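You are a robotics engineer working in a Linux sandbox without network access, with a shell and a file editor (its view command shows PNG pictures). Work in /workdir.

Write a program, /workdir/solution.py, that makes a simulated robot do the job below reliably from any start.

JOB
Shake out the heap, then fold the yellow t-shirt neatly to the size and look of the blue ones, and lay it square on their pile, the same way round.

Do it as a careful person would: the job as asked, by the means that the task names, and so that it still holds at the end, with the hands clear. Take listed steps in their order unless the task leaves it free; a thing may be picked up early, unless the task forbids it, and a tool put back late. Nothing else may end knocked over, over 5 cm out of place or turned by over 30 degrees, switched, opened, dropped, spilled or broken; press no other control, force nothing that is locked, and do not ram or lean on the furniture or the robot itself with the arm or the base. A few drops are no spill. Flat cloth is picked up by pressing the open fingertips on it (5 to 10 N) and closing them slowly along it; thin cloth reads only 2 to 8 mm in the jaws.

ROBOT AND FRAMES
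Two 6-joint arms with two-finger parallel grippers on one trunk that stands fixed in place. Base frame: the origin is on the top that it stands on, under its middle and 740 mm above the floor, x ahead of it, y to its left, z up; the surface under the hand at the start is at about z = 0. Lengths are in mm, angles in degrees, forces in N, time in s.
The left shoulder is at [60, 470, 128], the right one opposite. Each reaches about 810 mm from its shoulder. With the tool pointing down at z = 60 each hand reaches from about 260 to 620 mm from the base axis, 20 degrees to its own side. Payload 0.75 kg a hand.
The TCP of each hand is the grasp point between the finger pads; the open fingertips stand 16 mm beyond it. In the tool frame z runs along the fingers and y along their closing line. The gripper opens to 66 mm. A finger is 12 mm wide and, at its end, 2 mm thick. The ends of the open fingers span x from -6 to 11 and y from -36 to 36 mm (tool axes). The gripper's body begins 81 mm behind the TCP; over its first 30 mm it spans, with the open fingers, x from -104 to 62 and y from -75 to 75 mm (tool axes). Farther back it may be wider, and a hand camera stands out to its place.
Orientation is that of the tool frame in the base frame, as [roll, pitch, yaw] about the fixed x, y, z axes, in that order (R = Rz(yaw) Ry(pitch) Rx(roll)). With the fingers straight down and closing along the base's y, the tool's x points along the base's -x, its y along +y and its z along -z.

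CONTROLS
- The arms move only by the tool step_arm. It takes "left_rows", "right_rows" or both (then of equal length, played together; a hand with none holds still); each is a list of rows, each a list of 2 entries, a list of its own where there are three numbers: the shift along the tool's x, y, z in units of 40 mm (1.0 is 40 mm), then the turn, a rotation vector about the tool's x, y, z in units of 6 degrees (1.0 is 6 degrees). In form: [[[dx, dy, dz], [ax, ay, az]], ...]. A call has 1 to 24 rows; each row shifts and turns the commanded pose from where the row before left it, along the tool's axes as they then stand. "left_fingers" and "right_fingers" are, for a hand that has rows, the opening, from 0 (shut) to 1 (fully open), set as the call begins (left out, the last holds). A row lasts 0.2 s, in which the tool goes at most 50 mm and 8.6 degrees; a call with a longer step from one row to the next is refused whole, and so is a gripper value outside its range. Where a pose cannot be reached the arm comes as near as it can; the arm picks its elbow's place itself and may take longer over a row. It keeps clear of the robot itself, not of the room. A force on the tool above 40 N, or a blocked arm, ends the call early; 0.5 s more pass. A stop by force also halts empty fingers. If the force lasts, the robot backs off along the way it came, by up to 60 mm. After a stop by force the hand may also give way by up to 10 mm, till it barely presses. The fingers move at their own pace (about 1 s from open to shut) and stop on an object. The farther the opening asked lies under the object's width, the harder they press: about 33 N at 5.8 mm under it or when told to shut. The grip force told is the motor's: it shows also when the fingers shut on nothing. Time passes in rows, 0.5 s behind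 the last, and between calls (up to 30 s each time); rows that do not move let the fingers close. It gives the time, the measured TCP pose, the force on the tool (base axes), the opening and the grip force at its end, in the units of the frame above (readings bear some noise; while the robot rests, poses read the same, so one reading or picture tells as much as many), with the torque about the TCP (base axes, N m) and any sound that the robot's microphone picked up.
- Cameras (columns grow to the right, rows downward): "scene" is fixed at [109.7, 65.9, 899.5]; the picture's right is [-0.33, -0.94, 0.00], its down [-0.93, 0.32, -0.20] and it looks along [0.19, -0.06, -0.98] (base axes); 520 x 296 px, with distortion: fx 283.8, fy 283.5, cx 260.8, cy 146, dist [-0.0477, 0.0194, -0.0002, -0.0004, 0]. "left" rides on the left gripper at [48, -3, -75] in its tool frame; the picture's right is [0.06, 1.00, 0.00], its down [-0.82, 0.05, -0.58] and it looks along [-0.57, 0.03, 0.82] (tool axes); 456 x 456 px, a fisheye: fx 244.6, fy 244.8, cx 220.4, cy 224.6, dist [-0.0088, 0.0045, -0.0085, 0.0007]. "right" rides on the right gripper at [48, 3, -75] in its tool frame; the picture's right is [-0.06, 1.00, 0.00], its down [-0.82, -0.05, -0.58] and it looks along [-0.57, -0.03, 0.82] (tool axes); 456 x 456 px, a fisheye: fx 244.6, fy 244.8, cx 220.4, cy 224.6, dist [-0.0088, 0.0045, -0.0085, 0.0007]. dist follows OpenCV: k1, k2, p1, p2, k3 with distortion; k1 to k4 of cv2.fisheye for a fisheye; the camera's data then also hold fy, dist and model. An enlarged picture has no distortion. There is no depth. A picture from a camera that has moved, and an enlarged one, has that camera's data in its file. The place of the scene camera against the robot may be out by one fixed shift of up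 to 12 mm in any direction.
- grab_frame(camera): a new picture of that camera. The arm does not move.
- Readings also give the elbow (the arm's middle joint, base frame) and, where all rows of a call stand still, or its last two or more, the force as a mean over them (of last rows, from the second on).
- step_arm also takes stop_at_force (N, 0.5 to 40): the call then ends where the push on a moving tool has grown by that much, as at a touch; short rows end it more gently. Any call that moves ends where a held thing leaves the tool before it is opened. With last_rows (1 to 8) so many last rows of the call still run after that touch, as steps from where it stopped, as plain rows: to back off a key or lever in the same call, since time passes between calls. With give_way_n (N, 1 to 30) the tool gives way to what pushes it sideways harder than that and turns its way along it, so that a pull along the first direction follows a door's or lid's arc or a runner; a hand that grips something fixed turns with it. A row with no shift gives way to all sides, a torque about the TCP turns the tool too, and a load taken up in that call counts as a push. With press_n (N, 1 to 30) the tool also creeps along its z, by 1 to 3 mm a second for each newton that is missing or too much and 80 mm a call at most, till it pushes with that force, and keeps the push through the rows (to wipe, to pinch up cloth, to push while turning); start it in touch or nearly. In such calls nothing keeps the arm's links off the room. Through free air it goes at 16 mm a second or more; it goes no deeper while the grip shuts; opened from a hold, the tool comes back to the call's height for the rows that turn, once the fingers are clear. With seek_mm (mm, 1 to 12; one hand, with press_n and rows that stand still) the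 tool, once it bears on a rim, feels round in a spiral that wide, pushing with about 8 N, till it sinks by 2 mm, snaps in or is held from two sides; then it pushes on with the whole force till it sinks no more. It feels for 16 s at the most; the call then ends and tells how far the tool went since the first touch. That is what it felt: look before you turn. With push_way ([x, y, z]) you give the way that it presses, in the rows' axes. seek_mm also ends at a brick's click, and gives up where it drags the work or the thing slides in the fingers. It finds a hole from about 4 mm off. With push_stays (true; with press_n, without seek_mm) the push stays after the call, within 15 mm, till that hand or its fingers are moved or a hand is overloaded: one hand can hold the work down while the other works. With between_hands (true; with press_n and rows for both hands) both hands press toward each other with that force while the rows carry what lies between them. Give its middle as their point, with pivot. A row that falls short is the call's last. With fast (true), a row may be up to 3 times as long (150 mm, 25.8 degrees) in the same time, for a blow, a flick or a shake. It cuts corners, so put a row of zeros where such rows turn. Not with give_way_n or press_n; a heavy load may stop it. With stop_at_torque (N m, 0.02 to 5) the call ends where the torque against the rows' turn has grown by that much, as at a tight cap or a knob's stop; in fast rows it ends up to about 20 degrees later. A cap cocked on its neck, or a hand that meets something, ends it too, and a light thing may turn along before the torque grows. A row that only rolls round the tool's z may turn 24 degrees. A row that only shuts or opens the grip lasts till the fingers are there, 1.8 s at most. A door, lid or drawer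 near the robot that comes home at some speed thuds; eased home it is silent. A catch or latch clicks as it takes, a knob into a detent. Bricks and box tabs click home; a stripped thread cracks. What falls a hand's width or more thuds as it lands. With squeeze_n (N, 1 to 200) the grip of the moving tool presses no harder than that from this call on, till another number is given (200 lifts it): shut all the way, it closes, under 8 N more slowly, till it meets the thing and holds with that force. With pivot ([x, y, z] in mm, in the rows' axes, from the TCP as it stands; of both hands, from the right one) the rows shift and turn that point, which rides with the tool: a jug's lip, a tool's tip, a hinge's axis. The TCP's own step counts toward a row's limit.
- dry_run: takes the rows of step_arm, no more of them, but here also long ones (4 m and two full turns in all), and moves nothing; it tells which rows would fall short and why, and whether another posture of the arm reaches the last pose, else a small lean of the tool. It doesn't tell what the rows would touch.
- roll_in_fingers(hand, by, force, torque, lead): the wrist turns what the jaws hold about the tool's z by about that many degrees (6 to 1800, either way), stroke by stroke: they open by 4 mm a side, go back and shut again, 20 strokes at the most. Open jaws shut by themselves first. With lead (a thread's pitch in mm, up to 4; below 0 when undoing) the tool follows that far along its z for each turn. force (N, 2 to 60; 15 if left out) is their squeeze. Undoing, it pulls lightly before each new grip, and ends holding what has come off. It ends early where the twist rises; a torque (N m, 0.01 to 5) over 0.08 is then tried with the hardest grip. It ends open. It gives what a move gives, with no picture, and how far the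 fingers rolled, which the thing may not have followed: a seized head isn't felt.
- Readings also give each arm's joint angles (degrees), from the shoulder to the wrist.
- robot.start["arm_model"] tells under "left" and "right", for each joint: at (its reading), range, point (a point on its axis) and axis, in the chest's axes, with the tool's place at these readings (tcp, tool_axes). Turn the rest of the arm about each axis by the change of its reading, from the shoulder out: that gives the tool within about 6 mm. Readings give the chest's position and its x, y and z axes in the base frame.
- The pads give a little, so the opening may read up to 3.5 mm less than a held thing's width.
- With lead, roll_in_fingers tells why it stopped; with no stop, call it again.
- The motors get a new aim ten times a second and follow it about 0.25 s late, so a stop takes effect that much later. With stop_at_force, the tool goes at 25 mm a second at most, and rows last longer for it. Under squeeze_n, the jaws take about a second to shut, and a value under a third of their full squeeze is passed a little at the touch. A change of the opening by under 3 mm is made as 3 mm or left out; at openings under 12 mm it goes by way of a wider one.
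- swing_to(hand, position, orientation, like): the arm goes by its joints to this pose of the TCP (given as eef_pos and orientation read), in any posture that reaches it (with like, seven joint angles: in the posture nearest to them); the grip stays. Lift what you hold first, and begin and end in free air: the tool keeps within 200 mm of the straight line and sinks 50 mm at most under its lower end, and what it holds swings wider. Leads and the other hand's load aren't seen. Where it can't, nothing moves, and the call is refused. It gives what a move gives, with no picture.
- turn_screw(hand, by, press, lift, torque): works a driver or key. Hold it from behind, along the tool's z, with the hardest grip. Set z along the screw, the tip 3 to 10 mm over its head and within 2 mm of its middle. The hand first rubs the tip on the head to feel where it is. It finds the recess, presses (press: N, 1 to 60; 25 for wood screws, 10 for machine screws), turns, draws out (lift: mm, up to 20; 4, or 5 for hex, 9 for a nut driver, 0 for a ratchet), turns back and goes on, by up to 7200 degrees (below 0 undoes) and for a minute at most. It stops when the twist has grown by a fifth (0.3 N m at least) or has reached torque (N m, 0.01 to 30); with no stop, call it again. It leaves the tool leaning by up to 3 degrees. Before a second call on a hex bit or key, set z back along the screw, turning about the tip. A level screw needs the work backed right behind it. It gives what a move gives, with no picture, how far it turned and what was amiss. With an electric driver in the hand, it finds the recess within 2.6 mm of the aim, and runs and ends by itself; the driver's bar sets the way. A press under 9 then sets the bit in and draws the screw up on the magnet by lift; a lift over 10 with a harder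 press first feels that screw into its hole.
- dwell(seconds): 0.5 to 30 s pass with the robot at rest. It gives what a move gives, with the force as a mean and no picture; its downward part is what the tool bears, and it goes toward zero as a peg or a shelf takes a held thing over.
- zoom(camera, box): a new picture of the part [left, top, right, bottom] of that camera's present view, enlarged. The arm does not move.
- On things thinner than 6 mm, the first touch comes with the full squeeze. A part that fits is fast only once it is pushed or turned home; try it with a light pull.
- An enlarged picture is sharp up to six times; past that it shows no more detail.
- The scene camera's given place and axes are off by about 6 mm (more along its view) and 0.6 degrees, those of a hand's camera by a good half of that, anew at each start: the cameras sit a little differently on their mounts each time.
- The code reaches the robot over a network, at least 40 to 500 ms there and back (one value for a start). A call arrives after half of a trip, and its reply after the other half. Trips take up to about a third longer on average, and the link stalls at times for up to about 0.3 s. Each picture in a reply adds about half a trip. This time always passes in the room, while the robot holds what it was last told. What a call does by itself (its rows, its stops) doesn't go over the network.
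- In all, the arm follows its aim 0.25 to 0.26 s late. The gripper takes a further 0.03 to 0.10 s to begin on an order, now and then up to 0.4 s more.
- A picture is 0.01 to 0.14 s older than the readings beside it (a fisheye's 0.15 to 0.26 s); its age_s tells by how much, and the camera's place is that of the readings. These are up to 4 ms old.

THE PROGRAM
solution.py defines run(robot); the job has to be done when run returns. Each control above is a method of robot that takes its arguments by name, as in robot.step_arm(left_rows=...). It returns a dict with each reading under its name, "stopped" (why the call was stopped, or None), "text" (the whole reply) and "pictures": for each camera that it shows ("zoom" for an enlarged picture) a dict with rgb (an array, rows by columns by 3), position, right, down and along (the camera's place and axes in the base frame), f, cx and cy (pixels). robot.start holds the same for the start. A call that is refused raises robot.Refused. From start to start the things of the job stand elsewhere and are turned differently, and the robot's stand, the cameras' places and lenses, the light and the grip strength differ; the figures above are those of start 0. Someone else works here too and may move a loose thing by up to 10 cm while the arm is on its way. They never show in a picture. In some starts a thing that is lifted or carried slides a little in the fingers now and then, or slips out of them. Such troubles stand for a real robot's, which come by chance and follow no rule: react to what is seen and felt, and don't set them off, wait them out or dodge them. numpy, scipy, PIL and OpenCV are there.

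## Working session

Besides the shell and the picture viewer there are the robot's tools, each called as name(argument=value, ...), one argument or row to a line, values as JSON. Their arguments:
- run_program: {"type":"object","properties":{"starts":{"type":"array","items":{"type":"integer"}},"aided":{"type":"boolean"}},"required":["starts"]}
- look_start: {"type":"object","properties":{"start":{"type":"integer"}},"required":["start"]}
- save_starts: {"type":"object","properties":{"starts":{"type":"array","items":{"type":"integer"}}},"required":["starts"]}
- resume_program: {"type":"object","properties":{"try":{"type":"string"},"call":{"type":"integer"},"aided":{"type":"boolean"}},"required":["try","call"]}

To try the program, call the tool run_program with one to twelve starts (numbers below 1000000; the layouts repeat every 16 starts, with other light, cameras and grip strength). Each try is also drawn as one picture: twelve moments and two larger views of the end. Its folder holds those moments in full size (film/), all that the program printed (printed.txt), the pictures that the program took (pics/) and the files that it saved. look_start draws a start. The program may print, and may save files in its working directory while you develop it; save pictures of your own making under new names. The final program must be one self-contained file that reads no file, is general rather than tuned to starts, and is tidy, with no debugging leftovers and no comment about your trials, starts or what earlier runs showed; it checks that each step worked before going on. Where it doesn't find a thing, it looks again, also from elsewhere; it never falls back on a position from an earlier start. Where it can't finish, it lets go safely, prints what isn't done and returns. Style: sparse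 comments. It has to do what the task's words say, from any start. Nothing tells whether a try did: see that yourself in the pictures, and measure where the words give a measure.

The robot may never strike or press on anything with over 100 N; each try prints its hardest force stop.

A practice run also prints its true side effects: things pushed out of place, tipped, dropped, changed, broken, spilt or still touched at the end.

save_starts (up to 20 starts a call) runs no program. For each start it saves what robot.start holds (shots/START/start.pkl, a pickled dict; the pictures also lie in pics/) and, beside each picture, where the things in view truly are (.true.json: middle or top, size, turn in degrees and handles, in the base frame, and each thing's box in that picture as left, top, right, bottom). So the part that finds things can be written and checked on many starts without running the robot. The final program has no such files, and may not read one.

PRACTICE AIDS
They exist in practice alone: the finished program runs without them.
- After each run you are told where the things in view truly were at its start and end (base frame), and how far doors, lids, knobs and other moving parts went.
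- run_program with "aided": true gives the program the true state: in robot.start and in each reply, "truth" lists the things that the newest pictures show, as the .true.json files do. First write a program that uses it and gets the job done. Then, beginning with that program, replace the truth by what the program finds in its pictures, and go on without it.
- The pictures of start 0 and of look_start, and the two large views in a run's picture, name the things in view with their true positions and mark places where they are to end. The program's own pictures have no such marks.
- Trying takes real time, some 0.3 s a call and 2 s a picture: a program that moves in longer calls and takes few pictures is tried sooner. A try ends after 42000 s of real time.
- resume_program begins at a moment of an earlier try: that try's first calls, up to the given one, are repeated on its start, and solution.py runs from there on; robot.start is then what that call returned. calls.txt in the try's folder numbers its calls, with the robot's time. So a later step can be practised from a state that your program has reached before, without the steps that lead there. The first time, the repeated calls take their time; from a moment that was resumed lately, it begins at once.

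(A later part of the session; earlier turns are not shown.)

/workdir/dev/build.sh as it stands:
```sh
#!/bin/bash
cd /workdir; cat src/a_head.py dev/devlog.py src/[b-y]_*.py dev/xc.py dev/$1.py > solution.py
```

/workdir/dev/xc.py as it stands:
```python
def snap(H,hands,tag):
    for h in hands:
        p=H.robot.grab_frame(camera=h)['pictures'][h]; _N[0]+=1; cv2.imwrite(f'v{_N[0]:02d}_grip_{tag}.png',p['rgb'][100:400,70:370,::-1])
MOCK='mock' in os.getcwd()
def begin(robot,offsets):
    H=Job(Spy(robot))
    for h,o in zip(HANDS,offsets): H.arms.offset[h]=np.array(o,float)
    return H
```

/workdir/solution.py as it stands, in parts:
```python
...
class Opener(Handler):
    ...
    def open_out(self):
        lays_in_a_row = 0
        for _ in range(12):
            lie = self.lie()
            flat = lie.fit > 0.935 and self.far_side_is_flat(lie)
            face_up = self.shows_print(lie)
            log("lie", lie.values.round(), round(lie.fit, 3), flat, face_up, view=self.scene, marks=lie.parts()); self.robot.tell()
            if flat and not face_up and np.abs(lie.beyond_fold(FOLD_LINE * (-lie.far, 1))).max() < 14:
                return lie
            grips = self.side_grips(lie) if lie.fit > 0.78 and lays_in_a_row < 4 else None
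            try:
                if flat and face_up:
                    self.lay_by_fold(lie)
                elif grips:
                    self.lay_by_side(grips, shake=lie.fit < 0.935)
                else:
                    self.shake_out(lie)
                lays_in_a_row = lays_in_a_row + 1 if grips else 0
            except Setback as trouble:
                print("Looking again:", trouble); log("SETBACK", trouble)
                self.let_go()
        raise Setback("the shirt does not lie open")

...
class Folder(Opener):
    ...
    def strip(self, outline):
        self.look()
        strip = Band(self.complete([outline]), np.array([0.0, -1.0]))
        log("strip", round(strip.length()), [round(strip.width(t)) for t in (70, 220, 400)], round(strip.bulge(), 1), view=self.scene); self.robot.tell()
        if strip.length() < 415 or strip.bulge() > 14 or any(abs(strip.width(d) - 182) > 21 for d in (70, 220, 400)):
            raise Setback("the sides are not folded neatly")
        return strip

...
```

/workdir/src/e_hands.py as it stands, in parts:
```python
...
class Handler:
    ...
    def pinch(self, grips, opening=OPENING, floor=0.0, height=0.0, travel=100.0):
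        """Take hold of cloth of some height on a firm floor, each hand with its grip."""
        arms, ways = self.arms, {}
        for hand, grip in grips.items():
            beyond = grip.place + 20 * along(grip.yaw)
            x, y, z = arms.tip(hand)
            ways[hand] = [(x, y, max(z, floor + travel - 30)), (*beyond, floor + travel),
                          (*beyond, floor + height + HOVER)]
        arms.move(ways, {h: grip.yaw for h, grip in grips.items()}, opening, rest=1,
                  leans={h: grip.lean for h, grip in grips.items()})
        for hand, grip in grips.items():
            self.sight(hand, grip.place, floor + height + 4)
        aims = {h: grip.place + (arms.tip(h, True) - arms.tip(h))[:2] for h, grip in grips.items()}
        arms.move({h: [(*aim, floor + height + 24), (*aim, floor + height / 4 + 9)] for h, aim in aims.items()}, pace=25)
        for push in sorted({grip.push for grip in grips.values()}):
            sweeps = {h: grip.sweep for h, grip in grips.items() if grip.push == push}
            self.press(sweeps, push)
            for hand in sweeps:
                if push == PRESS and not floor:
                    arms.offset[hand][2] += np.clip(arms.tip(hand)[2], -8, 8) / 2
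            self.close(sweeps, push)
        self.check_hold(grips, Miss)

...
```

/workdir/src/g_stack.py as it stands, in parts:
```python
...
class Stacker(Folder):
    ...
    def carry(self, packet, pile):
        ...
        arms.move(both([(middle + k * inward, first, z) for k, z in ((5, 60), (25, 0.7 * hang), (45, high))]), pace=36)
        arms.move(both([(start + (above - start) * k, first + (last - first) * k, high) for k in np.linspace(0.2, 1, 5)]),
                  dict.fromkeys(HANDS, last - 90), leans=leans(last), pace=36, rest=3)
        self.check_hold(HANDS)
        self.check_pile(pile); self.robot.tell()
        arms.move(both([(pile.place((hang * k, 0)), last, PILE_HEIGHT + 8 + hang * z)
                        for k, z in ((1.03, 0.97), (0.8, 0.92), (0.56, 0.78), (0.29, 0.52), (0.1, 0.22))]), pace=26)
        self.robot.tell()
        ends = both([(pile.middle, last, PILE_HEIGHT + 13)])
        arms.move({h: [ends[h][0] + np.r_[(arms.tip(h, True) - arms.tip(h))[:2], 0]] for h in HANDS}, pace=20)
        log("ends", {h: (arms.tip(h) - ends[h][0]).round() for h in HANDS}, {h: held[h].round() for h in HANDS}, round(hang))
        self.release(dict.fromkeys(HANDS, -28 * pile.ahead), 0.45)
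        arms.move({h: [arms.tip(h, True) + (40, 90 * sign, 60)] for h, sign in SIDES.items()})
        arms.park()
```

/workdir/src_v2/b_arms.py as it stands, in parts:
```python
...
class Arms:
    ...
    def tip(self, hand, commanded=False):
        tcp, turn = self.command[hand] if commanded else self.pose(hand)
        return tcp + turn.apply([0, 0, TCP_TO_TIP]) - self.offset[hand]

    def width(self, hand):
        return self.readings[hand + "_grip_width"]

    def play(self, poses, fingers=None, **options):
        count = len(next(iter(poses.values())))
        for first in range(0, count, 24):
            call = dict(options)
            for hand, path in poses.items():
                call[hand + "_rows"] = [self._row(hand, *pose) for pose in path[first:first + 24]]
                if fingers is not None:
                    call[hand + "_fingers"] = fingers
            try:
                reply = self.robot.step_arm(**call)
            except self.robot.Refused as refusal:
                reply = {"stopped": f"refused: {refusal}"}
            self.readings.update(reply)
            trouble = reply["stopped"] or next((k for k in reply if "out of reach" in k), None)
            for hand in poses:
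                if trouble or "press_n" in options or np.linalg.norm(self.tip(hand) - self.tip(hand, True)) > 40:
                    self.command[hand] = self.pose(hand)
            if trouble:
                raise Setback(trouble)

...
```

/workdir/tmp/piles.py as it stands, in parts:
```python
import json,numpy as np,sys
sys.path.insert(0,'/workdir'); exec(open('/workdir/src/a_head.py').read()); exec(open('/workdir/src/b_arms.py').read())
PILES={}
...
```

View /workdir/tmp/m.png

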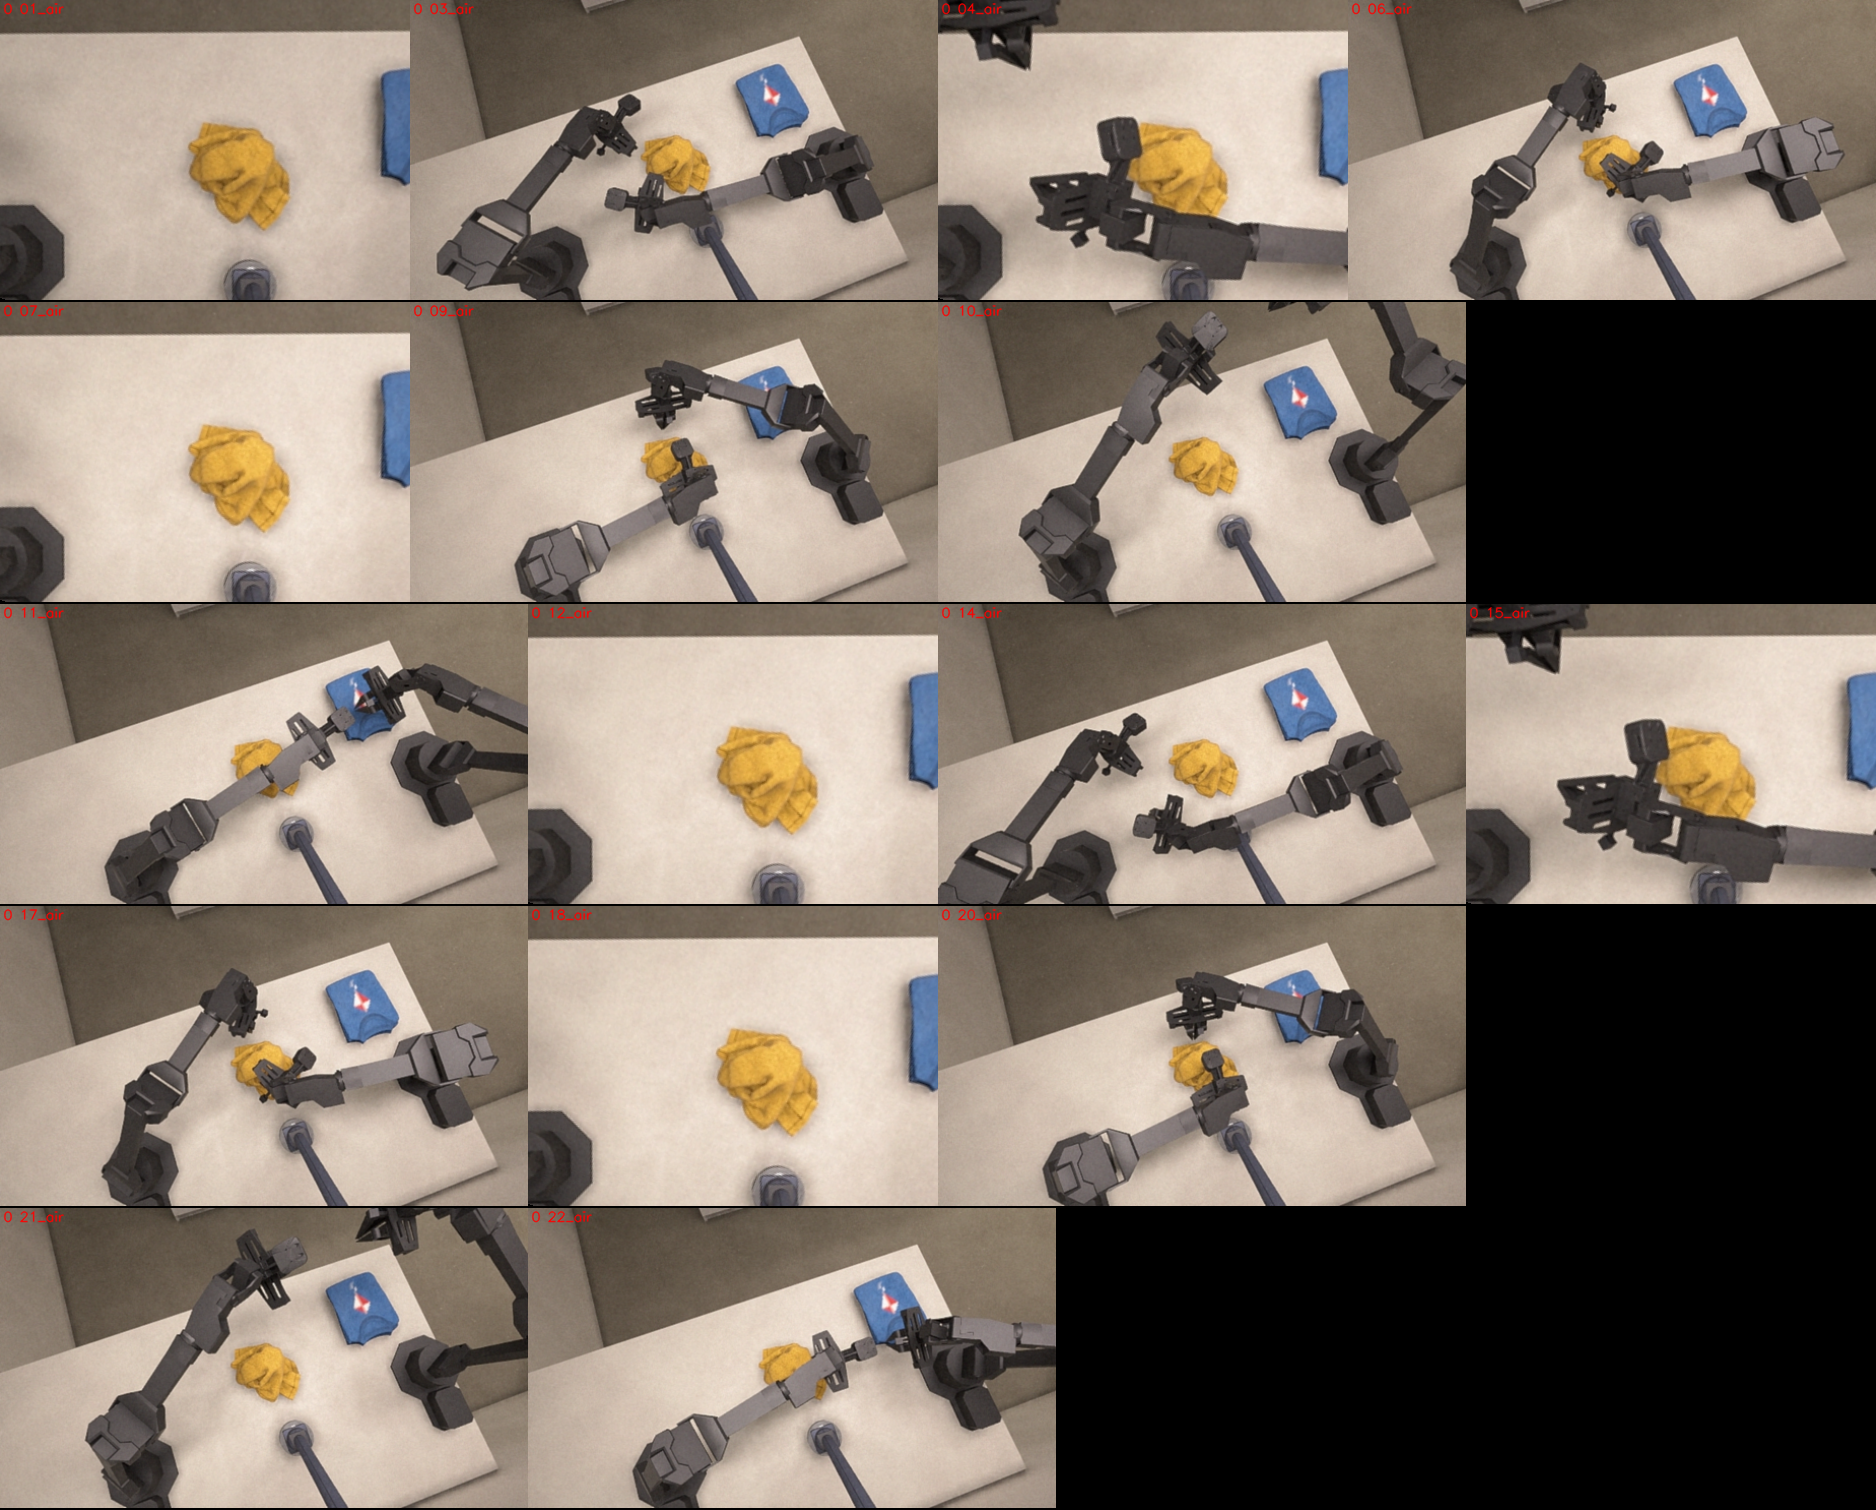

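```bash
cd /workdir; python3 - <<'E'
p='src/b_arms.py'; s=open(p).read()
s=s.replace('''    def width(self, hand):''','''    def lag(self, hand):
        """How far the soft joints leave the fingertips behind their command."""
        return self.tip(hand, True) - self.tip(hand)

    def width(self, hand):''')
s=s.replace("np.linalg.norm(self.tip(hand) - self.tip(hand, True)) > 40","np.linalg.norm(self.lag(hand)) > 40")
open(p,'w').write(s)
p='src/e_hands.py'; s=open(p).read()
s=s.replace("grip.place + (arms.tip(h, True) - arms.tip(h))[:2]","grip.place + arms.lag(h)[:2]")
open(p,'w').write(s)
p='src/g_stack.py'; s=open(p).read()
s=s.replace("PILE_HEIGHT + 13)])","PILE_HEIGHT + 12)])").replace("[ends[h][0] + np.r_[(arms.tip(h, True) - arms.tip(h))[:2], 0]]","[ends[h][0] + arms.lag(h)]")
open(p,'w').write(s)
E
bash dev/build.sh x15; python3 dev/mock.py 12 14:12:1 14:12:3 14:12:7 14:12:10 18:12:8 30:0:14 30:0:17 30:0:19 30:0:20 30:0:20 30:0:28; grep -v "truth\|^  \[" tmp/mock_start12/log.txt | cut -c1-200
```

```text
Starting over: the shirt does not lie open
mock done 177 calls 433 s; cpu 8.1
<v01> lie [179. -91. 199. 180.   0.] 0.432 False False
<v02> sight left [127. -36.] [0. 0.] 1.0 [0. 0. 3.]
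<v03> rope [206.  86.] 442
<v04> sight right [206.  86.] [0. 0.] 1.0 [0. 0. 3.]
<v05> lie [138.  81. 225.  44.  37.] 0.802 False True
<v06> lay [340.  96.] [ 106. -131.] 326
<v07> sight left [340.  96.] [0. 0.] 1.0 [0.  0.  1.5]
<v08> sight right [ 106. -131.] [0. 0.] 1.0 [0.  0.  1.5]
<v09> lie [195.  77. 263.  16. 159.] 0.964 True False
<v10> lay [353. 214.] [ 308. -144.] 360
<v11> sight left [353. 214.] [0. 0.] 1.0 [0.  0.  0.8]
<v12> sight right [ 308. -144.] [0. 0.] 1.0 [0.  0.  0.8]
<v13> lie [235.  50. 271. 356. 137.] 0.972 True True
<v14> lay [325. 233.] [ 328. -144.] 376
<v15> sight left [325. 233.] [0. 0.] 1.0 [0.  0.  0.4]
<v16> sight right [ 328. -163.] [0. 0.] 1.0 [0.  0.  0.4]
<v17> lie [224.  33. 271.   3.  81.] 0.974 True False
<v18> lay [355. 197.] [ 373. -171.] 368
<v19> sight left [355. 197.] [0. 0.] 1.0 [0.  0.  0.2]
<v20> sight right [ 373. -171.] [0. 0.] 1.0 [0.  0.  0.4]
<v21> lie [310.  33. 269. 180.   0.] 0.857 False False
<v22> sight left [ 179. -175.] [0. 0.] 1.0 [0.  0.  0.1]
<v23> rope [ 275. -217.] 703
<v24> sight right [ 275. -217.] [0. 0.] 1.0 [0.  0.  0.2]
<v25> lie [159.  50. 286.  -0.   0.] 0.47 False False
<v26> sight left [192. -24.] [0. 0.] 1.0 [0.  0.  0.5]
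<v27> rope [194. -25.] 546
<v28> sight right [194. -25.] [0. 0.] 1.0 [0.  0.  0.1]
<v29> lie [ 396. -325.  161.  268.    0.] 0.7 False False
<v30> sight left [ 222. -130.] [0. 0.] 1.0 [0.  0.  0.3]
<v31> rope [ 254. -286.] 775
<v32> sight right [ 254. -286.] [0. 0.] 1.0 [0. 0. 0.]
<v33> lie [ 396. -325.  161.  268.    0.] 0.7 False False
<v34> sight left [ 222. -130.] [0. 0.] 1.0 [0.  0.  0.3]
<v35> rope [ 254. -286.] 775
<v36> sight right [ 254. -286.] [0. 0.] 1.0 [0. 0. 0.]
<v37> lie [ 396. -325.  161.  268.    0.] 0.7 False False
<v38> sight left [ 222. -130.] [0. 0.] 1.0 [0.  0.  0.3]
<v39> rope [ 254. -286.] 775
<v40> sight right [ 254. -286.] [0. 0.] 1.0 [0. 0. 0.]
<v41> lie [ 396. -325.  161.  268.    0.] 0.7 False False
<v42> sight left [ 222. -130.] [0. 0.] 1.0 [0.  0.  0.3]
<v43> rope [ 254. -286.] 775
<v44> sight right [ 254. -286.] [0. 0.] 1.0 [0. 0. 0.]
<v45> lie [ 396. -325.  161.  268.    0.] 0.7 False False
<v46> sight left [ 222. -130.] [0. 0.] 1.0 [0.  0.  0.3]
<v47> rope [ 254. -286.] 775
<v48> sight right [ 254. -286.] [0. 0.] 1.0 [0. 0. 0.]
SETBACK the shirt does not lie open
```

```bash
cd /workdir; sed -i 's/.max() < 14:/.max() < 30:/; s/abs(strip.width(d) - 182) > 21/abs(strip.width(d) - 182) > 50/' solution.py; python3 dev/mock.py 12 14:12:1 14:12:3 14:12:7 14:12:10 30:0:14 30:0:17 30:0:19 30:0:20 30:0:20 30:0:28; grep -v "truth" tmp/mock_start12/log.txt | cut -c1-200 | tail -75; bash dev/build.sh x15; grep -c "max() < 14" solution.py
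```

```text
mock done 77 calls 182 s; cpu 3.2
  [30 t=54.6 +0] 5r P L[340  96  16] F[ 0  0 11] w3.5 g0.1 R[ 106 -131   16] F[ 0  0 11] w3.5 g0.0 
  [31 t=58.5 +0] 16r  L[481 144 434] F[0 0 0] w3.5 g0.1 R[ 481 -225  450] F[0 0 0] w3.5 g0.0 
  [32 t=61.0 +0] 9r F L[481 144 434] F[0 0 0] w3.5 g0.1 R[ 481 -225  450] F[0 0 0] w3.5 g0.0 
  [33 t=65.5 +0] 19r  L[132 137  28] F[0 0 0] w3.5 g0.1 R[ 117 -220   28] F[0 0 0] w3.5 g0.0 
  [34 t=66.6 +0] 2r  L[132 137  28] F[0 0 0] w23.099999999999998 g0.1 R[ 117 -220   28] F[0 0 0] w23.099999999999998 g0.0 
  [35 t=67.9 +0] 3r  L[103 137  75] F[0 0 0] w23.099999999999998 g0.1 R[  88 -220   75] F[0 0 0] w23.099999999999998 g0.0 
  [36 t=70.6 +0] 10r  L[270 500 187] F[0 0 0] w23.099999999999998 g0.1 R[ 270 -500  227] F[0 0 0] w23.099999999999998 g0.0 
<v09> lie [195.  77. 263.  16. 159.] 0.964 True False
<v10> lay [353. 214.] [ 308. -144.] 360
  [38 t=73.5 +0] 11r  L[351 194  51] F[0 0 0] w39.6 g0.1 R[ 311 -124   51] F[0 0 0] w39.6 g0.0 
<v11> sight left [353. 214.] [0. 0.] 1.0 [0.  0.  0.8]
<v12> sight right [ 308. -144.] [0. 0.] 1.0 [0.  0.  0.8]
  [41 t=74.6 +0] 2r  L[353 214  26] F[0 0 0] w39.6 g0.1 R[ 308 -144   26] F[0 0 0] w39.6 g0.0 
  [42 t=76.1 +0] 4r P L[353 214  16] F[ 0  0 11] w39.6 g0.1 R[ 308 -144   16] F[ 0  0 11] w39.6 g0.0 
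  [43 t=77.8 +0] 5r P L[353 214  16] F[ 0  0 11] w3.5 g0.1 R[ 308 -144   16] F[ 0  0 11] w3.5 g0.0 
  [44 t=81.1 +0] 13r  L[481 144 434] F[0 0 0] w3.5 g0.1 R[ 481 -225  450] F[0 0 0] w3.5 g0.0 
  [45 t=85.6 +0] 19r  L[132 137  27] F[0 0 0] w3.5 g0.1 R[ 117 -220   27] F[0 0 0] w3.5 g0.0 
  [46 t=86.7 +0] 2r  L[132 137  27] F[0 0 0] w23.099999999999998 g0.1 R[ 117 -220   27] F[0 0 0] w23.099999999999998 g0.0 
  [47 t=88.0 +0] 3r  L[103 137  74] F[0 0 0] w23.099999999999998 g0.1 R[  88 -220   74] F[0 0 0] w23.099999999999998 g0.0 
  [48 t=90.7 +0] 10r  L[270 500 186] F[0 0 0] w23.099999999999998 g0.1 R[ 270 -500  226] F[0 0 0] w23.099999999999998 g0.0 
<v13> lie [224.  33. 271.   3.  81.] 0.974 True False
  [50 t=93.6 +0] 11r  L[454 155  50] F[0 0 0] w39.6 g0.1 R[ 383 -139   50] F[0 0 0] w39.6 g0.0 
<v14> sight left [437. 165.] [0. 0.] 1.0 [0.  0.  0.4]
<v15> sight right [ 382. -159.] [0. 0.] 1.0 [0.  0.  0.4]
  [53 t=94.7 +0] 2r  L[438 167  25] F[0 0 0] w39.6 g0.1 R[ 384 -159   25] F[0 0 0] w39.6 g0.0 
  [54 t=96.2 +0] 4r P L[438 167  16] F[ 0  0 11] w39.6 g0.1 R[ 384 -159   16] F[ 0  0 11] w39.6 g0.0 
  [55 t=97.9 +0] 5r P L[427 151  16] F[ 0  0 11] w3.5 g0.1 R[ 364 -159   16] F[ 0  0 11] w3.5 g0.0 
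  [56 t=101.2 +0] 13r  L[219 149  32] F[0 0 0] w3.5 g0.1 R[ 281 -160   32] F[0 0 0] w3.5 g0.0 
  [57 t=102.3 +0] 2r  L[219 149  32] F[0 0 0] w23.099999999999998 g0.1 R[ 281 -160   32] F[0 0 0] w23.099999999999998 g0.0 
  [58 t=103.6 +0] 3r  L[197 178  79] F[0 0 0] w23.099999999999998 g0.1 R[ 244 -160   79] F[0 0 0] w23.099999999999998 g0.0 
  [59 t=107.1 +0] 14r  L[270 500 186] F[0 0 0] w23.099999999999998 g0.1 R[ 270 -500  226] F[0 0 0] w23.099999999999998 g0.0 
<v16> strip 439 [182, 165, 142] 2.2
  [61 t=111.6 +0] 19r  L[323 190  55] F[0 0 0] w39.6 g0.1 R[141 211  52] F[0 0 0] w39.6 g0.0 
<v17> sight left [311. 206.] [0. 0.] 1.0 [0.  0.  0.4]
<v18> sight right [138. 202.] [0. 0.] 1.0 [0.  0.  0.4]
  [64 t=112.7 +0] 2r  L[313 207  26] F[0 0 0] w39.6 g0.1 R[131 195  24] F[0 0 0] w39.6 g0.0 
  [65 t=114.2 +0] 4r P L[313 207  16] F[ 0  0 11] w39.6 g0.1 R[131 195  16] F[ 0  0 11] w39.6 g0.0 
  [66 t=115.9 +0] 5r P L[296 197  16] F[ 0  0 11] w3.5 g0.1 R[148 186  16] F[ 0  0 11] w3.5 g0.0 
  [69 t=118.6 +0] 10r  L[323 228 256] F[0 0 0] w3.5 g0.1 R[174 212 249] F[0 0 0] w3.5 g0.0 
<v21> dragged [255. -10.] [249. 226.] -89 139
  [71 t=121.7 +0] 12r  L[328  27  37] F[0 0 0] w3.5 g0.1 R[180  23  37] F[0 0 0] w3.5 g0.0 
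  [72 t=122.8 +0] 2r  L[328  27  37] F[0 0 0] w23.099999999999998 g0.1 R[180  23  37] F[0 0 0] w23.099999999999998 g0.0 
  [73 t=124.1 +0] 3r  L[356  14  85] F[0 0 0] w23.099999999999998 g0.1 R[151   6  84] F[0 0 0] w23.099999999999998 g0.0 
  [74 t=125.4 +0] 3r  L[358  81 134] F[0 0 0] w23.099999999999998 g0.1 R[151 -64 134] F[0 0 0] w23.099999999999998 g0.0 
  [75 t=128.5 +0] 12r  L[270 500 186] F[0 0 0] w23.099999999999998 g0.1 R[ 270 -500  226] F[0 0 0] w23.099999999999998 g0.0 
<v22> half 214 [167, 183] 1.2 101
push 90 186 36
  [77 t=132.8 +0] 18r  R[ 297 -529  115] F[0 0 0] w66.0 g0.0 
  [78 t=134.7 +0] 6r  R[ 297 -529   23] F[0 0 0] w66.0 g0.0 
  [79 t=138.8 +0] 17r  R[ 378 -271   21] F[0 0 0] w66.0 g0.0 
  [80 t=140.3 +0] 4r  R[ 388 -303  155] F[0 0 0] w66.0 g0.0 
  [81 t=143.6 +0] 13r  R[ 270 -500  226] F[0 0 0] w66.0 g0.0 
<v23> half 214 [167, 183] 1.2 101
  [83 t=147.1 +0] 14r  L[209 -29  59] F[0 0 0] w48.18 g0.1 R[342   4  59] F[0 0 0] w48.18 g0.0 
<v24> sight left [193. -29.] [0. 0.] 1.0 [0.  0.  0.4]
<v25> sight right [317.   3.] [0. 0.] 1.0 [0.  0.  0.4]
  [86 t=148.2 +0] 2r  L[189 -33  27] F[0 0 0] w48.18 g0.1 R[322   0  27] F[0 0 0] w48.18 g0.0 
  [87 t=149.7 +0] 4r P L[189 -33  16] F[ 0  0 11] w48.18 g0.1 R[322   0  16] F[ 0  0 11] w48.18 g0.0 
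  [88 t=151.4 +0] 5r P L[185  -9  16] F[ 0  0 11] w3.5 g0.1 R[318  24  16] F[ 0  0 11] w3.5 g0.0 
  [91 t=153.7 +0] 8r  L[176  36 278] F[0 0 0] w3.5 g0.1 R[306  61 276] F[0 0 0] w3.5 g0.0 
  [92 t=157.6 +0] 16r  L[410 -78 275] F[0 0 0] w3.5 g0.1 R[ 462 -211  278] F[0 0 0] w3.5 g0.0 
  [93 t=160.5 +0] 11r  L[ 246 -135  106] F[0 0 0] w3.5 g0.1 R[ 296 -264  106] F[0 0 0] w3.5 g0.0 
  [94 t=161.8 +0] 3r  L[ 229 -141   69] F[0 0 0] w3.5 g0.1 R[ 279 -270   69] F[0 0 0] w3.5 g0.0 
ends {'left': array([0., 0., 0.]), 'right': array([ 0.,  0., -0.])} {'left': array([-74.,  63.]), 'right': array([-66., -64.])} 185
  [95 t=162.9 +0] 2r  L[ 229 -141   69] F[0 0 0] w29.7 g0.1 R[ 279 -270   69] F[0 0 0] w29.7 g0.0 
  [96 t=164.2 +0] 3r  L[ 194 -151  116] F[0 0 0] w29.7 g0.1 R[ 244 -281  116] F[0 0 0] w29.7 g0.0 
  [97 t=165.5 +0] 3r  L[234 -63 176] F[0 0 0] w29.7 g0.1 R[ 284 -371  176] F[0 0 0] w29.7 g0.0 
  [98 t=168.8 +0] 13r  L[270 500 186] F[0 0 0] w29.7 g0.1 R[ 270 -500  226] F[0 0 0] w29.7 g0.0 
<v28> laid [ 22.   9.  20. -10. -11.  -5.] 3.2 -5.0 [([282.0, -180.0, 31.0], 12.0), ([271.0, -191.0, 10.0], 9.0)]
push 270 186 -36
  [100 t=171.9 +0] 12r  R[297 -23 115] F[0 0 0] w66.0 g0.0 
  [101 t=173.8 +0] 6r  R[298 -23  23] F[0 0 0] w66.0 g0.0 
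  [102 t=177.9 +0] 17r  R[ 378 -281   21] F[0 0 0] w66.0 g0.0 
  [103 t=179.4 +0] 4r  R[ 388 -249  155] F[0 0 0] w66.0 g0.0 
  [104 t=181.5 +0] 7r  R[ 270 -500  226] F[0 0 0] w66.0 g0.0 
1
```

run_program(
  starts=[12,13,14,15,16,17,18,19,20,21,22,24],
  aided=true,
)

```text
start 12: the program ran to its end; ended at 457 s after 189 calls; force stops 0; side effects: none; picture: runs/032_start12/film.png
truly, at the start (base frame, mm): yellow t-shirt middle [224.0, 17.0, 32.0], its own corners (two of the hem, then the upper outer ends) [[220.0, 96.0, 1.0], [228.0, 24.0, 1.0], [126.0, -32.0, 1.0], [301.0, 72.0, 1.0]], the middle of its top edge [202.0, -67.0, 5.0], 21% lying open; folded blue t-shirt middle [323.0, -369.0, 31.0], turned 72.0 degrees; folded blue t-shirt middle [313.0, -370.0, 10.0], turned 69.0 degrees
truly, at the end (base frame, mm): yellow t-shirt middle [258.0, -5.0, 5.0], its own corners (two of the hem, then the upper outer ends) [[361.0, -251.0, 4.0], [186.0, -212.0, 7.0], [288.0, 134.0, 11.0], [475.0, 86.0, 6.0]], the middle of its top edge [237.0, 185.0, 2.0], 74% lying open; folded blue t-shirt middle [321.0, -378.0, 31.0], turned 76.0 degrees; folded blue t-shirt middle [311.0, -376.0, 10.0], turned 72.0 degrees
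Looking again: the right hand holds no cloth
Looking again: the right hand holds no cloth
Starting over: the shirt does not lie open

start 13: the program ran to its end; ended at 281 s after 156 calls; force stops 0; side effects: done tee was pushed out of place; done tee is still touched; picture: runs/032_start13/film.png
truly, at the start (base frame, mm): yellow t-shirt middle [274.0, 17.0, 32.0], its own corners (two of the hem, then the upper outer ends) [[270.0, 96.0, 1.0], [278.0, 24.0, 1.0], [176.0, -32.0, 1.0], [351.0, 72.0, 1.0]], the middle of its top edge [252.0, -67.0, 5.0], 21% lying open; folded blue t-shirt middle [273.0, -326.0, 31.0], turned 93.0 degrees; folded blue t-shirt middle [261.0, -332.0, 10.0], turned 90.0 degrees
truly, at the end (base frame, mm): yellow t-shirt middle [259.0, 26.0, 5.0], its own corners (two of the hem, then the upper outer ends) [[69.0, -168.0, 16.0], [363.0, -212.0, 10.0], [484.0, 104.0, 4.0], [242.0, 131.0, 15.0]], the middle of its top edge [287.0, 216.0, 6.0], 83% lying open; folded blue t-shirt middle [265.0, -359.0, 10.0], turned 86.0 degrees; folded blue t-shirt middle [198.0, -296.0, 36.0], turned 80.0 degrees
Looking again: the right hand holds no cloth
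Looking again: the right hand holds no cloth
Looking again: the right hand holds no cloth
Looking again: the right hand holds no cloth
Looking again: the right hand holds no cloth
Looking again: the right hand holds no cloth
Looking again: the right hand holds no cloth
Looking again: the right hand holds no cloth
Looking again: the right hand holds no cloth
Looking again: the right hand holds no cloth
Starting over: the shirt does not lie open

start 14: the program ran to its end; ended at 444 s after 204 calls; force stops 0; side effects: none; picture: runs/032_start14/film.png
truly, at the start (base frame, mm): yellow t-shirt middle [206.0, 23.0, 32.0], its own corners (two of the hem, then the upper outer ends) [[210.0, -56.0, 1.0], [202.0, 16.0, 1.0], [304.0, 72.0, 1.0], [129.0, -32.0, 1.0]], the middle of its top edge [228.0, 107.0, 5.0], 21% lying open; folded blue t-shirt middle [325.0, -353.0, 31.0], turned 88.0 degrees; folded blue t-shirt middle [315.0, -353.0, 10.0], turned 85.0 degrees
truly, at the end (base frame, mm): yellow t-shirt middle [251.0, -28.0, 6.0], its own corners (two of the hem, then the upper outer ends) [[135.0, -221.0, 2.0], [278.0, -227.0, 2.0], [471.0, -2.0, 10.0], [239.0, 89.0, 11.0]], the middle of its top edge [266.0, 158.0, 2.0], 72% lying open; folded blue t-shirt middle [310.0, -383.0, 31.0], turned 91.0 degrees; folded blue t-shirt middle [303.0, -378.0, 10.0], turned 87.0 degrees
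Starting over: the shirt does not lie open

start 15: the program ran to its end; ended at 415 s after 195 calls; force stops 0; side effects: none; picture: runs/032_start15/film.png
truly, at the start (base frame, mm): yellow t-shirt middle [228.0, 20.0, 35.0], its own corners (two of the hem, then the upper outer ends) [[272.0, 13.0, 1.0], [222.0, -7.0, 2.0], [112.0, 10.0, 1.0], [268.0, 78.0, 1.0]], the middle of its top edge [198.0, 21.0, 56.0], 18% lying open; folded blue t-shirt middle [254.0, -301.0, 31.0], turned 86.0 degrees; folded blue t-shirt middle [244.0, -301.0, 10.0], turned 84.0 degrees
truly, at the end (base frame, mm): yellow t-shirt middle [264.0, 43.0, 4.0], its own corners (two of the hem, then the upper outer ends) [[115.0, -186.0, 7.0], [399.0, -174.0, 11.0], [500.0, 158.0, 7.0], [215.0, 131.0, 13.0]], the middle of its top edge [249.0, 240.0, 2.0], 88% lying open; folded blue t-shirt middle [220.0, -310.0, 31.0], turned 74.0 degrees; folded blue t-shirt middle [238.0, -319.0, 10.0], turned 79.0 degrees
Looking again: the right hand holds no cloth
Looking again: the right hand holds no cloth
Looking again: the right hand holds no cloth
Looking again: the right hand holds no cloth
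Starting over: the shirt does not lie open

start 16: the program ran to its end; ended at 372 s after 212 calls; force stops 3, the hardest at 93 N; side effects: done tee tipped; done tee was pushed out of place; picture: runs/032_start16/film.png
truly, at the start (base frame, mm): yellow t-shirt middle [224.0, 17.0, 32.0], its own corners (two of the hem, then the upper outer ends) [[220.0, 96.0, 1.0], [228.0, 24.0, 1.0], [126.0, -32.0, 1.0], [301.0, 72.0, 1.0]], the middle of its top edge [202.0, -67.0, 5.0], 21% lying open; folded blue t-shirt middle [310.0, -349.0, 31.0], turned 93.0 degrees; folded blue t-shirt middle [298.0, -355.0, 10.0], turned 91.0 degrees
truly, at the end (base frame, mm): yellow t-shirt middle [315.0, -356.0, 37.0], its own corners (two of the hem, then the upper outer ends) [[211.0, -455.0, 32.0], [201.0, -383.0, 29.0], [313.0, -377.0, 39.0], [393.0, -398.0, 41.0]], the middle of its top edge [284.0, -358.0, 58.0], 27% lying open; folded blue t-shirt middle [276.0, -390.0, 10.0], turned 93.0 degrees
Looking again: stopped in row 2 (right hand): the force on the tool passed its limit at 45 N (the readings are from after the stop); the commanded pose is now the measured one
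Looking again: stopped in row 2 (right hand): the force on the tool passed its limit at 41 N (the readings are from after the stop); the commanded pose is now the measured one
Looking again: the right hand holds no cloth
Looking again: stopped in row 3 (right hand): the force on the tool passed its limit at 93 N (the readings are from after the stop); the commanded pose is now the measured one
Gripping again: the left hand holds no cloth

start 17: the program ran to its end; ended at 688 s after 314 calls; force stops 0; side effects: none; picture: runs/032_start17/film.png
truly, at the start (base frame, mm): yellow t-shirt middle [252.0, -30.0, 35.0], its own corners (two of the hem, then the upper outer ends) [[208.0, -23.0, 1.0], [258.0, -3.0, 2.0], [368.0, -21.0, 1.0], [212.0, -88.0, 1.0]], the middle of its top edge [282.0, -31.0, 56.0], 18% lying open; folded blue t-shirt middle [339.0, -425.0, 31.0], turned 81.0 degrees; folded blue t-shirt middle [330.0, -422.0, 10.0], turned 79.0 degrees
truly, at the end (base frame, mm): yellow t-shirt middle [259.0, 71.0, 15.0], its own corners (two of the hem, then the upper outer ends) [[320.0, -29.0, 15.0], [228.0, -17.0, 7.0], [215.0, 94.0, 9.0], [287.0, 43.0, 5.0]], the middle of its top edge [241.0, 8.0, 6.0], 29% lying open; folded blue t-shirt middle [333.0, -424.0, 31.0], turned 83.0 degrees; folded blue t-shirt middle [323.0, -421.0, 10.0], turned 80.0 degrees
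Gripping again: the left hand holds no cloth
Gripping again: the left hand holds no cloth
Gripping again: the right hand holds no cloth
Starting over: the shirt is not folded in half neatly

start 18: the program ran to its end; ended at 352 s after 182 calls; force stops 1, the hardest at 102 N; side effects: done tee was pushed out of place; picture: runs/032_start18/film.png
truly, at the start (base frame, mm): yellow t-shirt middle [274.0, -33.0, 32.0], its own corners (two of the hem, then the upper outer ends) [[270.0, 46.0, 1.0], [278.0, -26.0, 1.0], [176.0, -82.0, 1.0], [351.0, 22.0, 1.0]], the middle of its top edge [252.0, -117.0, 5.0], 21% lying open; folded blue t-shirt middle [305.0, -359.0, 31.0], turned 115.0 degrees; folded blue t-shirt middle [298.0, -365.0, 10.0], turned 112.0 degrees
truly, at the end (base frame, mm): yellow t-shirt middle [229.0, 27.0, 8.0], its own corners (two of the hem, then the upper outer ends) [[262.0, -195.0, 17.0], [206.0, -197.0, 20.0], [277.0, 154.0, 10.0], [242.0, 132.0, 36.0]], the middle of its top edge [217.0, 215.0, 2.0], 52% lying open; folded blue t-shirt middle [301.0, -393.0, 31.0], turned 129.0 degrees; folded blue t-shirt middle [304.0, -420.0, 10.0], turned 113.0 degrees
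Looking again: stopped in row 2 (right hand): the force on the tool passed its limit at 102 N (the readings are from after the stop); the commanded pose is now the measured one
Starting over: the sides are not folded neatly

start 19: the program ran to its end; ended at 510 s after 225 calls; force stops 0; side effects: none; picture: runs/032_start19/film.png
truly, at the start (base frame, mm): yellow t-shirt middle [224.0, 17.0, 32.0], its own corners (two of the hem, then the upper outer ends) [[220.0, 96.0, 1.0], [228.0, 24.0, 1.0], [126.0, -32.0, 1.0], [301.0, 72.0, 1.0]], the middle of its top edge [202.0, -67.0, 5.0], 21% lying open; folded blue t-shirt middle [325.0, -299.0, 31.0], turned 111.0 degrees; folded blue t-shirt middle [317.0, -307.0, 10.0], turned 108.0 degrees
truly, at the end (base frame, mm): yellow t-shirt middle [262.0, 33.0, 5.0], its own corners (two of the hem, then the upper outer ends) [[365.0, -205.0, 2.0], [192.0, -181.0, 7.0], [300.0, 161.0, 11.0], [474.0, 133.0, 3.0]], the middle of its top edge [237.0, 226.0, 2.0], 73% lying open; folded blue t-shirt middle [330.0, -354.0, 31.0], turned 105.0 degrees; folded blue t-shirt middle [323.0, -357.0, 10.0], turned 104.0 degrees
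Starting over: the shirt does not lie open

start 20: the program ran to its end; ended at 383 s after 184 calls; force stops 0; side effects: none; picture: runs/032_start20/film.png
truly, at the start (base frame, mm): yellow t-shirt middle [202.0, 20.0, 35.0], its own corners (two of the hem, then the upper outer ends) [[158.0, 27.0, 1.0], [208.0, 47.0, 2.0], [318.0, 29.0, 1.0], [162.0, -38.0, 1.0]], the middle of its top edge [232.0, 19.0, 56.0], 18% lying open; folded blue t-shirt middle [308.0, -346.0, 31.0], turned 117.0 degrees; folded blue t-shirt middle [302.0, -351.0, 10.0], turned 114.0 degrees
truly, at the end (base frame, mm): yellow t-shirt middle [257.0, 16.0, 5.0], its own corners (two of the hem, then the upper outer ends) [[105.0, -209.0, 4.0], [383.0, -209.0, 2.0], [490.0, 111.0, 6.0], [216.0, 134.0, 8.0]], the middle of its top edge [245.0, 211.0, 2.0], 87% lying open; folded blue t-shirt middle [293.0, -383.0, 31.0], turned 113.0 degrees; folded blue t-shirt middle [293.0, -373.0, 10.0], turned 113.0 degrees
Starting over: the shirt does not lie open

start 21: the program ran to its end; ended at 371 s after 169 calls; force stops 0; side effects: none; picture: runs/032_start21/film.png
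truly, at the start (base frame, mm): yellow t-shirt middle [202.0, 20.0, 35.0], its own corners (two of the hem, then the upper outer ends) [[158.0, 27.0, 1.0], [208.0, 47.0, 2.0], [318.0, 29.0, 1.0], [162.0, -38.0, 1.0]], the middle of its top edge [232.0, 19.0, 56.0], 18% lying open; folded blue t-shirt middle [330.0, -344.0, 31.0], turned 85.0 degrees; folded blue t-shirt middle [320.0, -343.0, 10.0], turned 83.0 degrees
truly, at the end (base frame, mm): yellow t-shirt middle [164.0, 53.0, 8.0], its own corners (two of the hem, then the upper outer ends) [[95.0, 292.0, 23.0], [213.0, 183.0, 6.0], [79.0, -158.0, 3.0], [345.0, 97.0, 6.0]], the middle of its top edge [179.0, -111.0, 2.0], 52% lying open; folded blue t-shirt middle [321.0, -373.0, 31.0], turned 89.0 degrees; folded blue t-shirt middle [313.0, -368.0, 10.0], turned 86.0 degrees
Looking again: the right hand holds no cloth
Looking again: the right hand holds no cloth
Looking again: the right hand holds no cloth
Looking again: the right hand holds no cloth
Looking again: the right hand holds no cloth
Looking again: the right hand holds no cloth
Looking again: the right hand holds no cloth
Looking again: the right hand holds no cloth
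Starting over: the shirt does not lie open

start 22: the program ran to its end; ended at 379 s after 187 calls; force stops 0; side effects: none; picture: runs/032_start22/film.png
truly, at the start (base frame, mm): yellow t-shirt middle [228.0, 20.0, 35.0], its own corners (two of the hem, then the upper outer ends) [[272.0, 13.0, 1.0], [222.0, -7.0, 2.0], [112.0, 10.0, 1.0], [268.0, 78.0, 1.0]], the middle of its top edge [198.0, 21.0, 56.0], 18% lying open; folded blue t-shirt middle [305.0, -332.0, 31.0], turned 66.0 degrees; folded blue t-shirt middle [296.0, -337.0, 10.0], turned 64.0 degrees
truly, at the end (base frame, mm): yellow t-shirt middle [278.0, 33.0, 7.0], its own corners (two of the hem, then the upper outer ends) [[121.0, -183.0, 10.0], [320.0, -179.0, 2.0], [474.0, 143.0, 7.0], [263.0, 122.0, 11.0]], the middle of its top edge [315.0, 213.0, 2.0], 75% lying open; folded blue t-shirt middle [298.0, -351.0, 31.0], turned 77.0 degrees; folded blue t-shirt middle [288.0, -348.0, 10.0], turned 71.0 degrees
Looking again: the right hand holds no cloth
Looking again: stopped in row 3 (right hand): the held thing left the tool; the commanded pose is now the measured one
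Starting over: the shirt does not lie open

start 24: the program ran to its end; ended at 375 s after 178 calls; force stops 0; side effects: done tee was pushed out of place; picture: runs/032_start24/film.png
truly, at the start (base frame, mm): yellow t-shirt middle [252.0, 20.0, 35.0], its own corners (two of the hem, then the upper outer ends) [[208.0, 27.0, 1.0], [258.0, 47.0, 2.0], [368.0, 29.0, 1.0], [212.0, -38.0, 1.0]], the middle of its top edge [282.0, 19.0, 56.0], 18% lying open; folded blue t-shirt middle [268.0, -294.0, 31.0], turned 123.0 degrees; folded blue t-shirt middle [263.0, -299.0, 10.0], turned 120.0 degrees
truly, at the end (base frame, mm): yellow t-shirt middle [309.0, 72.0, 17.0], its own corners (two of the hem, then the upper outer ends) [[317.0, -14.0, 9.0], [289.0, -10.0, 6.0], [268.0, 59.0, 10.0], [342.0, 33.0, 9.0]], the middle of its top edge [295.0, -11.0, 21.0], 28% lying open; folded blue t-shirt middle [303.0, -367.0, 10.0], turned 121.0 degrees; folded blue t-shirt middle [420.0, -329.0, 29.0], turned 83.0 degrees
Gripping again: the right hand holds no cloth
Gripping again: the right hand holds no cloth
Starting over: the shirt is not folded in half neatly
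```

```bash
cd /workdir; for s in 12 14 19 20; do echo "== $s"; grep -E "lie \[|SETBACK|lay \[|pile \[|^push" runs/032_start$s/log.txt | cut -c1-150; done; python3 dev/vs.py 32 12,14,19,20 'lie' 190 : r
```

```text
== 12
<v01> pile [ 313. -379.] -19 0.965 0.98 [([323.0, -369.0, 31.0], -18.0), ([313.0, -370.0, 10.0], -21.0)]
<v02> lie [267. -58. 218. 180.   0.] 0.398 False False
<v06> lie [208.  87. 209.  47.  68.] 0.93 False False
<v07> lay [419.  36.] [ 100. -136.] 363
<v10> lie [245. -24. 264. 360. 137.] 0.963 True True
<v11> lay [355. 145.] [ 311. -226.] 374
SETBACK the right hand holds no cloth
<v14> lie [244. -24. 264. 356. 130.] 0.964 True True
<v15> lay [355. 147.] [ 312. -227.] 376
SETBACK the right hand holds no cloth
<v18> lie [245. -21. 264. 355. 127.] 0.962 True True
<v19> lay [357. 151.] [ 312. -224.] 377
<v22> lie [243.   3. 279.  -5.  96.] 0.931 False False
<v23> lay [353. 174.] [ 408. -147.] 325
<v26> lie [212. -38. 257.   9. 101.] 0.902 False True
<v30> lie [171. 129. 219.  40.  29.] 0.958 False False
<v31> lay [373. 130.] [ 102. -113.] 364
<v34> lie [288. -18. 253. 147.  31.] 0.886 False True
<v35> lay [449.  99.] [132.  68.] 318
<v38> lie [291. -92. 167. 319.  -3.] 0.684 False False
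<v42> lie [204.  91. 207.  47.  50.] 0.948 False False
<v43> lay [407.  39.] [  96. -136.] 357
<v46> lie [258. -19. 264.   0. 147.] 0.948 True True
<v47> lay [367. 144.] [ 317. -220.] 368
SETBACK the shirt does not lie open
== 14
<v01> pile [ 312. -351.] -2 0.961 1.0 [([325.0, -353.0, 31.0], -2.0), ([315.0, -353.0, 10.0], -5.0)]
<v02> lie [163.  98. 213.   0.  -0.] 0.391 False False
<v06> lie [179.  93.  -3. 272.  84.] 0.95 False False
<v10> lie [197. 102.  -3. 269.  81.] 0.958 False False
<v14> lie [193. 120. 214.  47.  75.] 0.963 False False
<v15> lay [399.  89.] [ 103. -118.] 362
<v18> lie [246.  -7. 272. 355. 130.] 0.971 True True
<v19> lay [331. 177.] [ 342. -196.] 373
<v22> lie [237.   7. 276.  -3.  88.] 0.908 False False
<v23> lay [359. 170.] [ 396. -151.] 323
<v26> lie [220. -28. 256.   9. 107.] 0.918 False True
<v27> lay [389.  87.] [ 322. -216.] 311
<v30> lie [220. -34. 262.   2. 115.] 0.945 True False
<v34> lie [157.  97. 232.  32.  61.] 0.942 False True
<v35> lay [365. 140.] [ 139. -143.] 362
<v38> lie [256. -23. 268. 357. 140.] 0.979 True False
<v39> lay [396. 129.] [ 393. -231.] 360
<v42> lie [250. -17. 268.  -5. 131.] 0.973 True True
<v43> lay [350. 158.] [ 332. -216.] 374
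<v46> lie [227.  -1. 273. 356.  78.] 0.884 False False
<v47> lay [349. 162.] [ 367. -149.] 312
SETBACK the shirt does not lie open
== 19
<v01> pile [ 322. -310.] 22 0.963 0.85 [([325.0, -299.0, 31.0], 21.0), ([317.0, -307.0, 10.0], 18.0)]
push 270 30 -6
<v02> pile [ 330. -342.] 18 0.959 0.77 [([334.0, -331.0, 31.0], 17.0), ([325.0, -339.0, 10.0], 16.0)]
<v03> lie [ 224. -130.  326.   75.    2.] 0.397 False False
<v07> lie [200.  72. 215.  45.  65.] 0.902 False False
<v08> lay [415.  45.] [ 115. -130.] 347
<v11> lie [244. -12. 258.   6. 138.] 0.93 False True
<v12> lay [418. 110.] [ 322. -232.] 355
<v15> lie [237.   7. 267. 357. 133.] 0.972 True False
<v16> lay [380. 163.] [ 370. -205.] 368
<v19> lie [249.   7. 267. 354. 143.] 0.971 True True
<v20> lay [350. 182.] [ 328. -192.] 374
<v23> lie [211.  27. 266.   3.  76.] 0.949 True False
<v27> lie [104.  90.  88. 181.  -2.] 0.649 False False
<v30> lie [309. 354.  65. 180.  -0.] 0.681 False False
<v34> lie [109. 102.  97. 179.   2.] 0.636 False False
<v38> lie [109.  97. 101. 175.  14.] 0.651 False False
<v42> lie [203. 113. 211.  50.  67.] 0.953 False False
<v43> lay [411.  76.] [ 109. -123.] 361
<v46> lie [265.   7. 267.  -2. 148.] 0.967 True True
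<v47> lay [366. 176.] [ 339. -190.] 367
SETBACK the shirt does not lie open
== 20
<v01> pile [ 310. -343.] 25 0.961 1.0 [([308.0, -346.0, 31.0], 27.0), ([302.0, -351.0, 10.0], 24.0)]
<v02> lie [168. 116.  38. 180.   0.] 0.35 False False
<v06> lie [169. 111. 222.  44.  42.] 0.904 False False
<v07> lay [380. 114.] [ 119. -128.] 357
<v10> lie [255.  27. 262. 365. 138.] 0.935 False True
<v11> lay [420. 163.] [ 360. -194.] 362
<v14> lie [260.   4. 267. 358. 145.] 0.971 True False
<v15> lay [408. 157.] [ 393. -211.] 368
<v18> lie [246.  22. 273. 356. 135.] 0.975 True True
<v19> lay [330. 209.] [ 344. -168.] 376
<v22> lie [230.  36. 276. 355.  83.] 0.91 False False
<v26> lie [160.  71. 219.  46.  41.] 0.898 False False
<v27> lay [368.  62.] [ 115. -133.] 319
<v30> lie [231.  -6. 259.   7. 122.] 0.919 False False
<v31> lay [393. 120.] [ 326. -224.] 350
<v34> lie [244.  14. 269. 357. 138.] 0.966 True True
<v35> lay [339. 196.] [ 334. -182.] 378
<v38> lie [206.  26. 267. 362.  73.] 0.953 True False
<v39> lay [352. 179.] [ 335. -189.] 368
<v42> lie [257.  10. 265.   1. 143.] 0.967 True True
<v43> lay [365. 181.] [ 331. -194.] 376
<v46> lie [212.  35. 270.   2.  80.] 0.965 True False
<v47> lay [347. 195.] [ 347. -173.] 368
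SETBACK the shirt does not lie open
(1536, 1813, 3)
```

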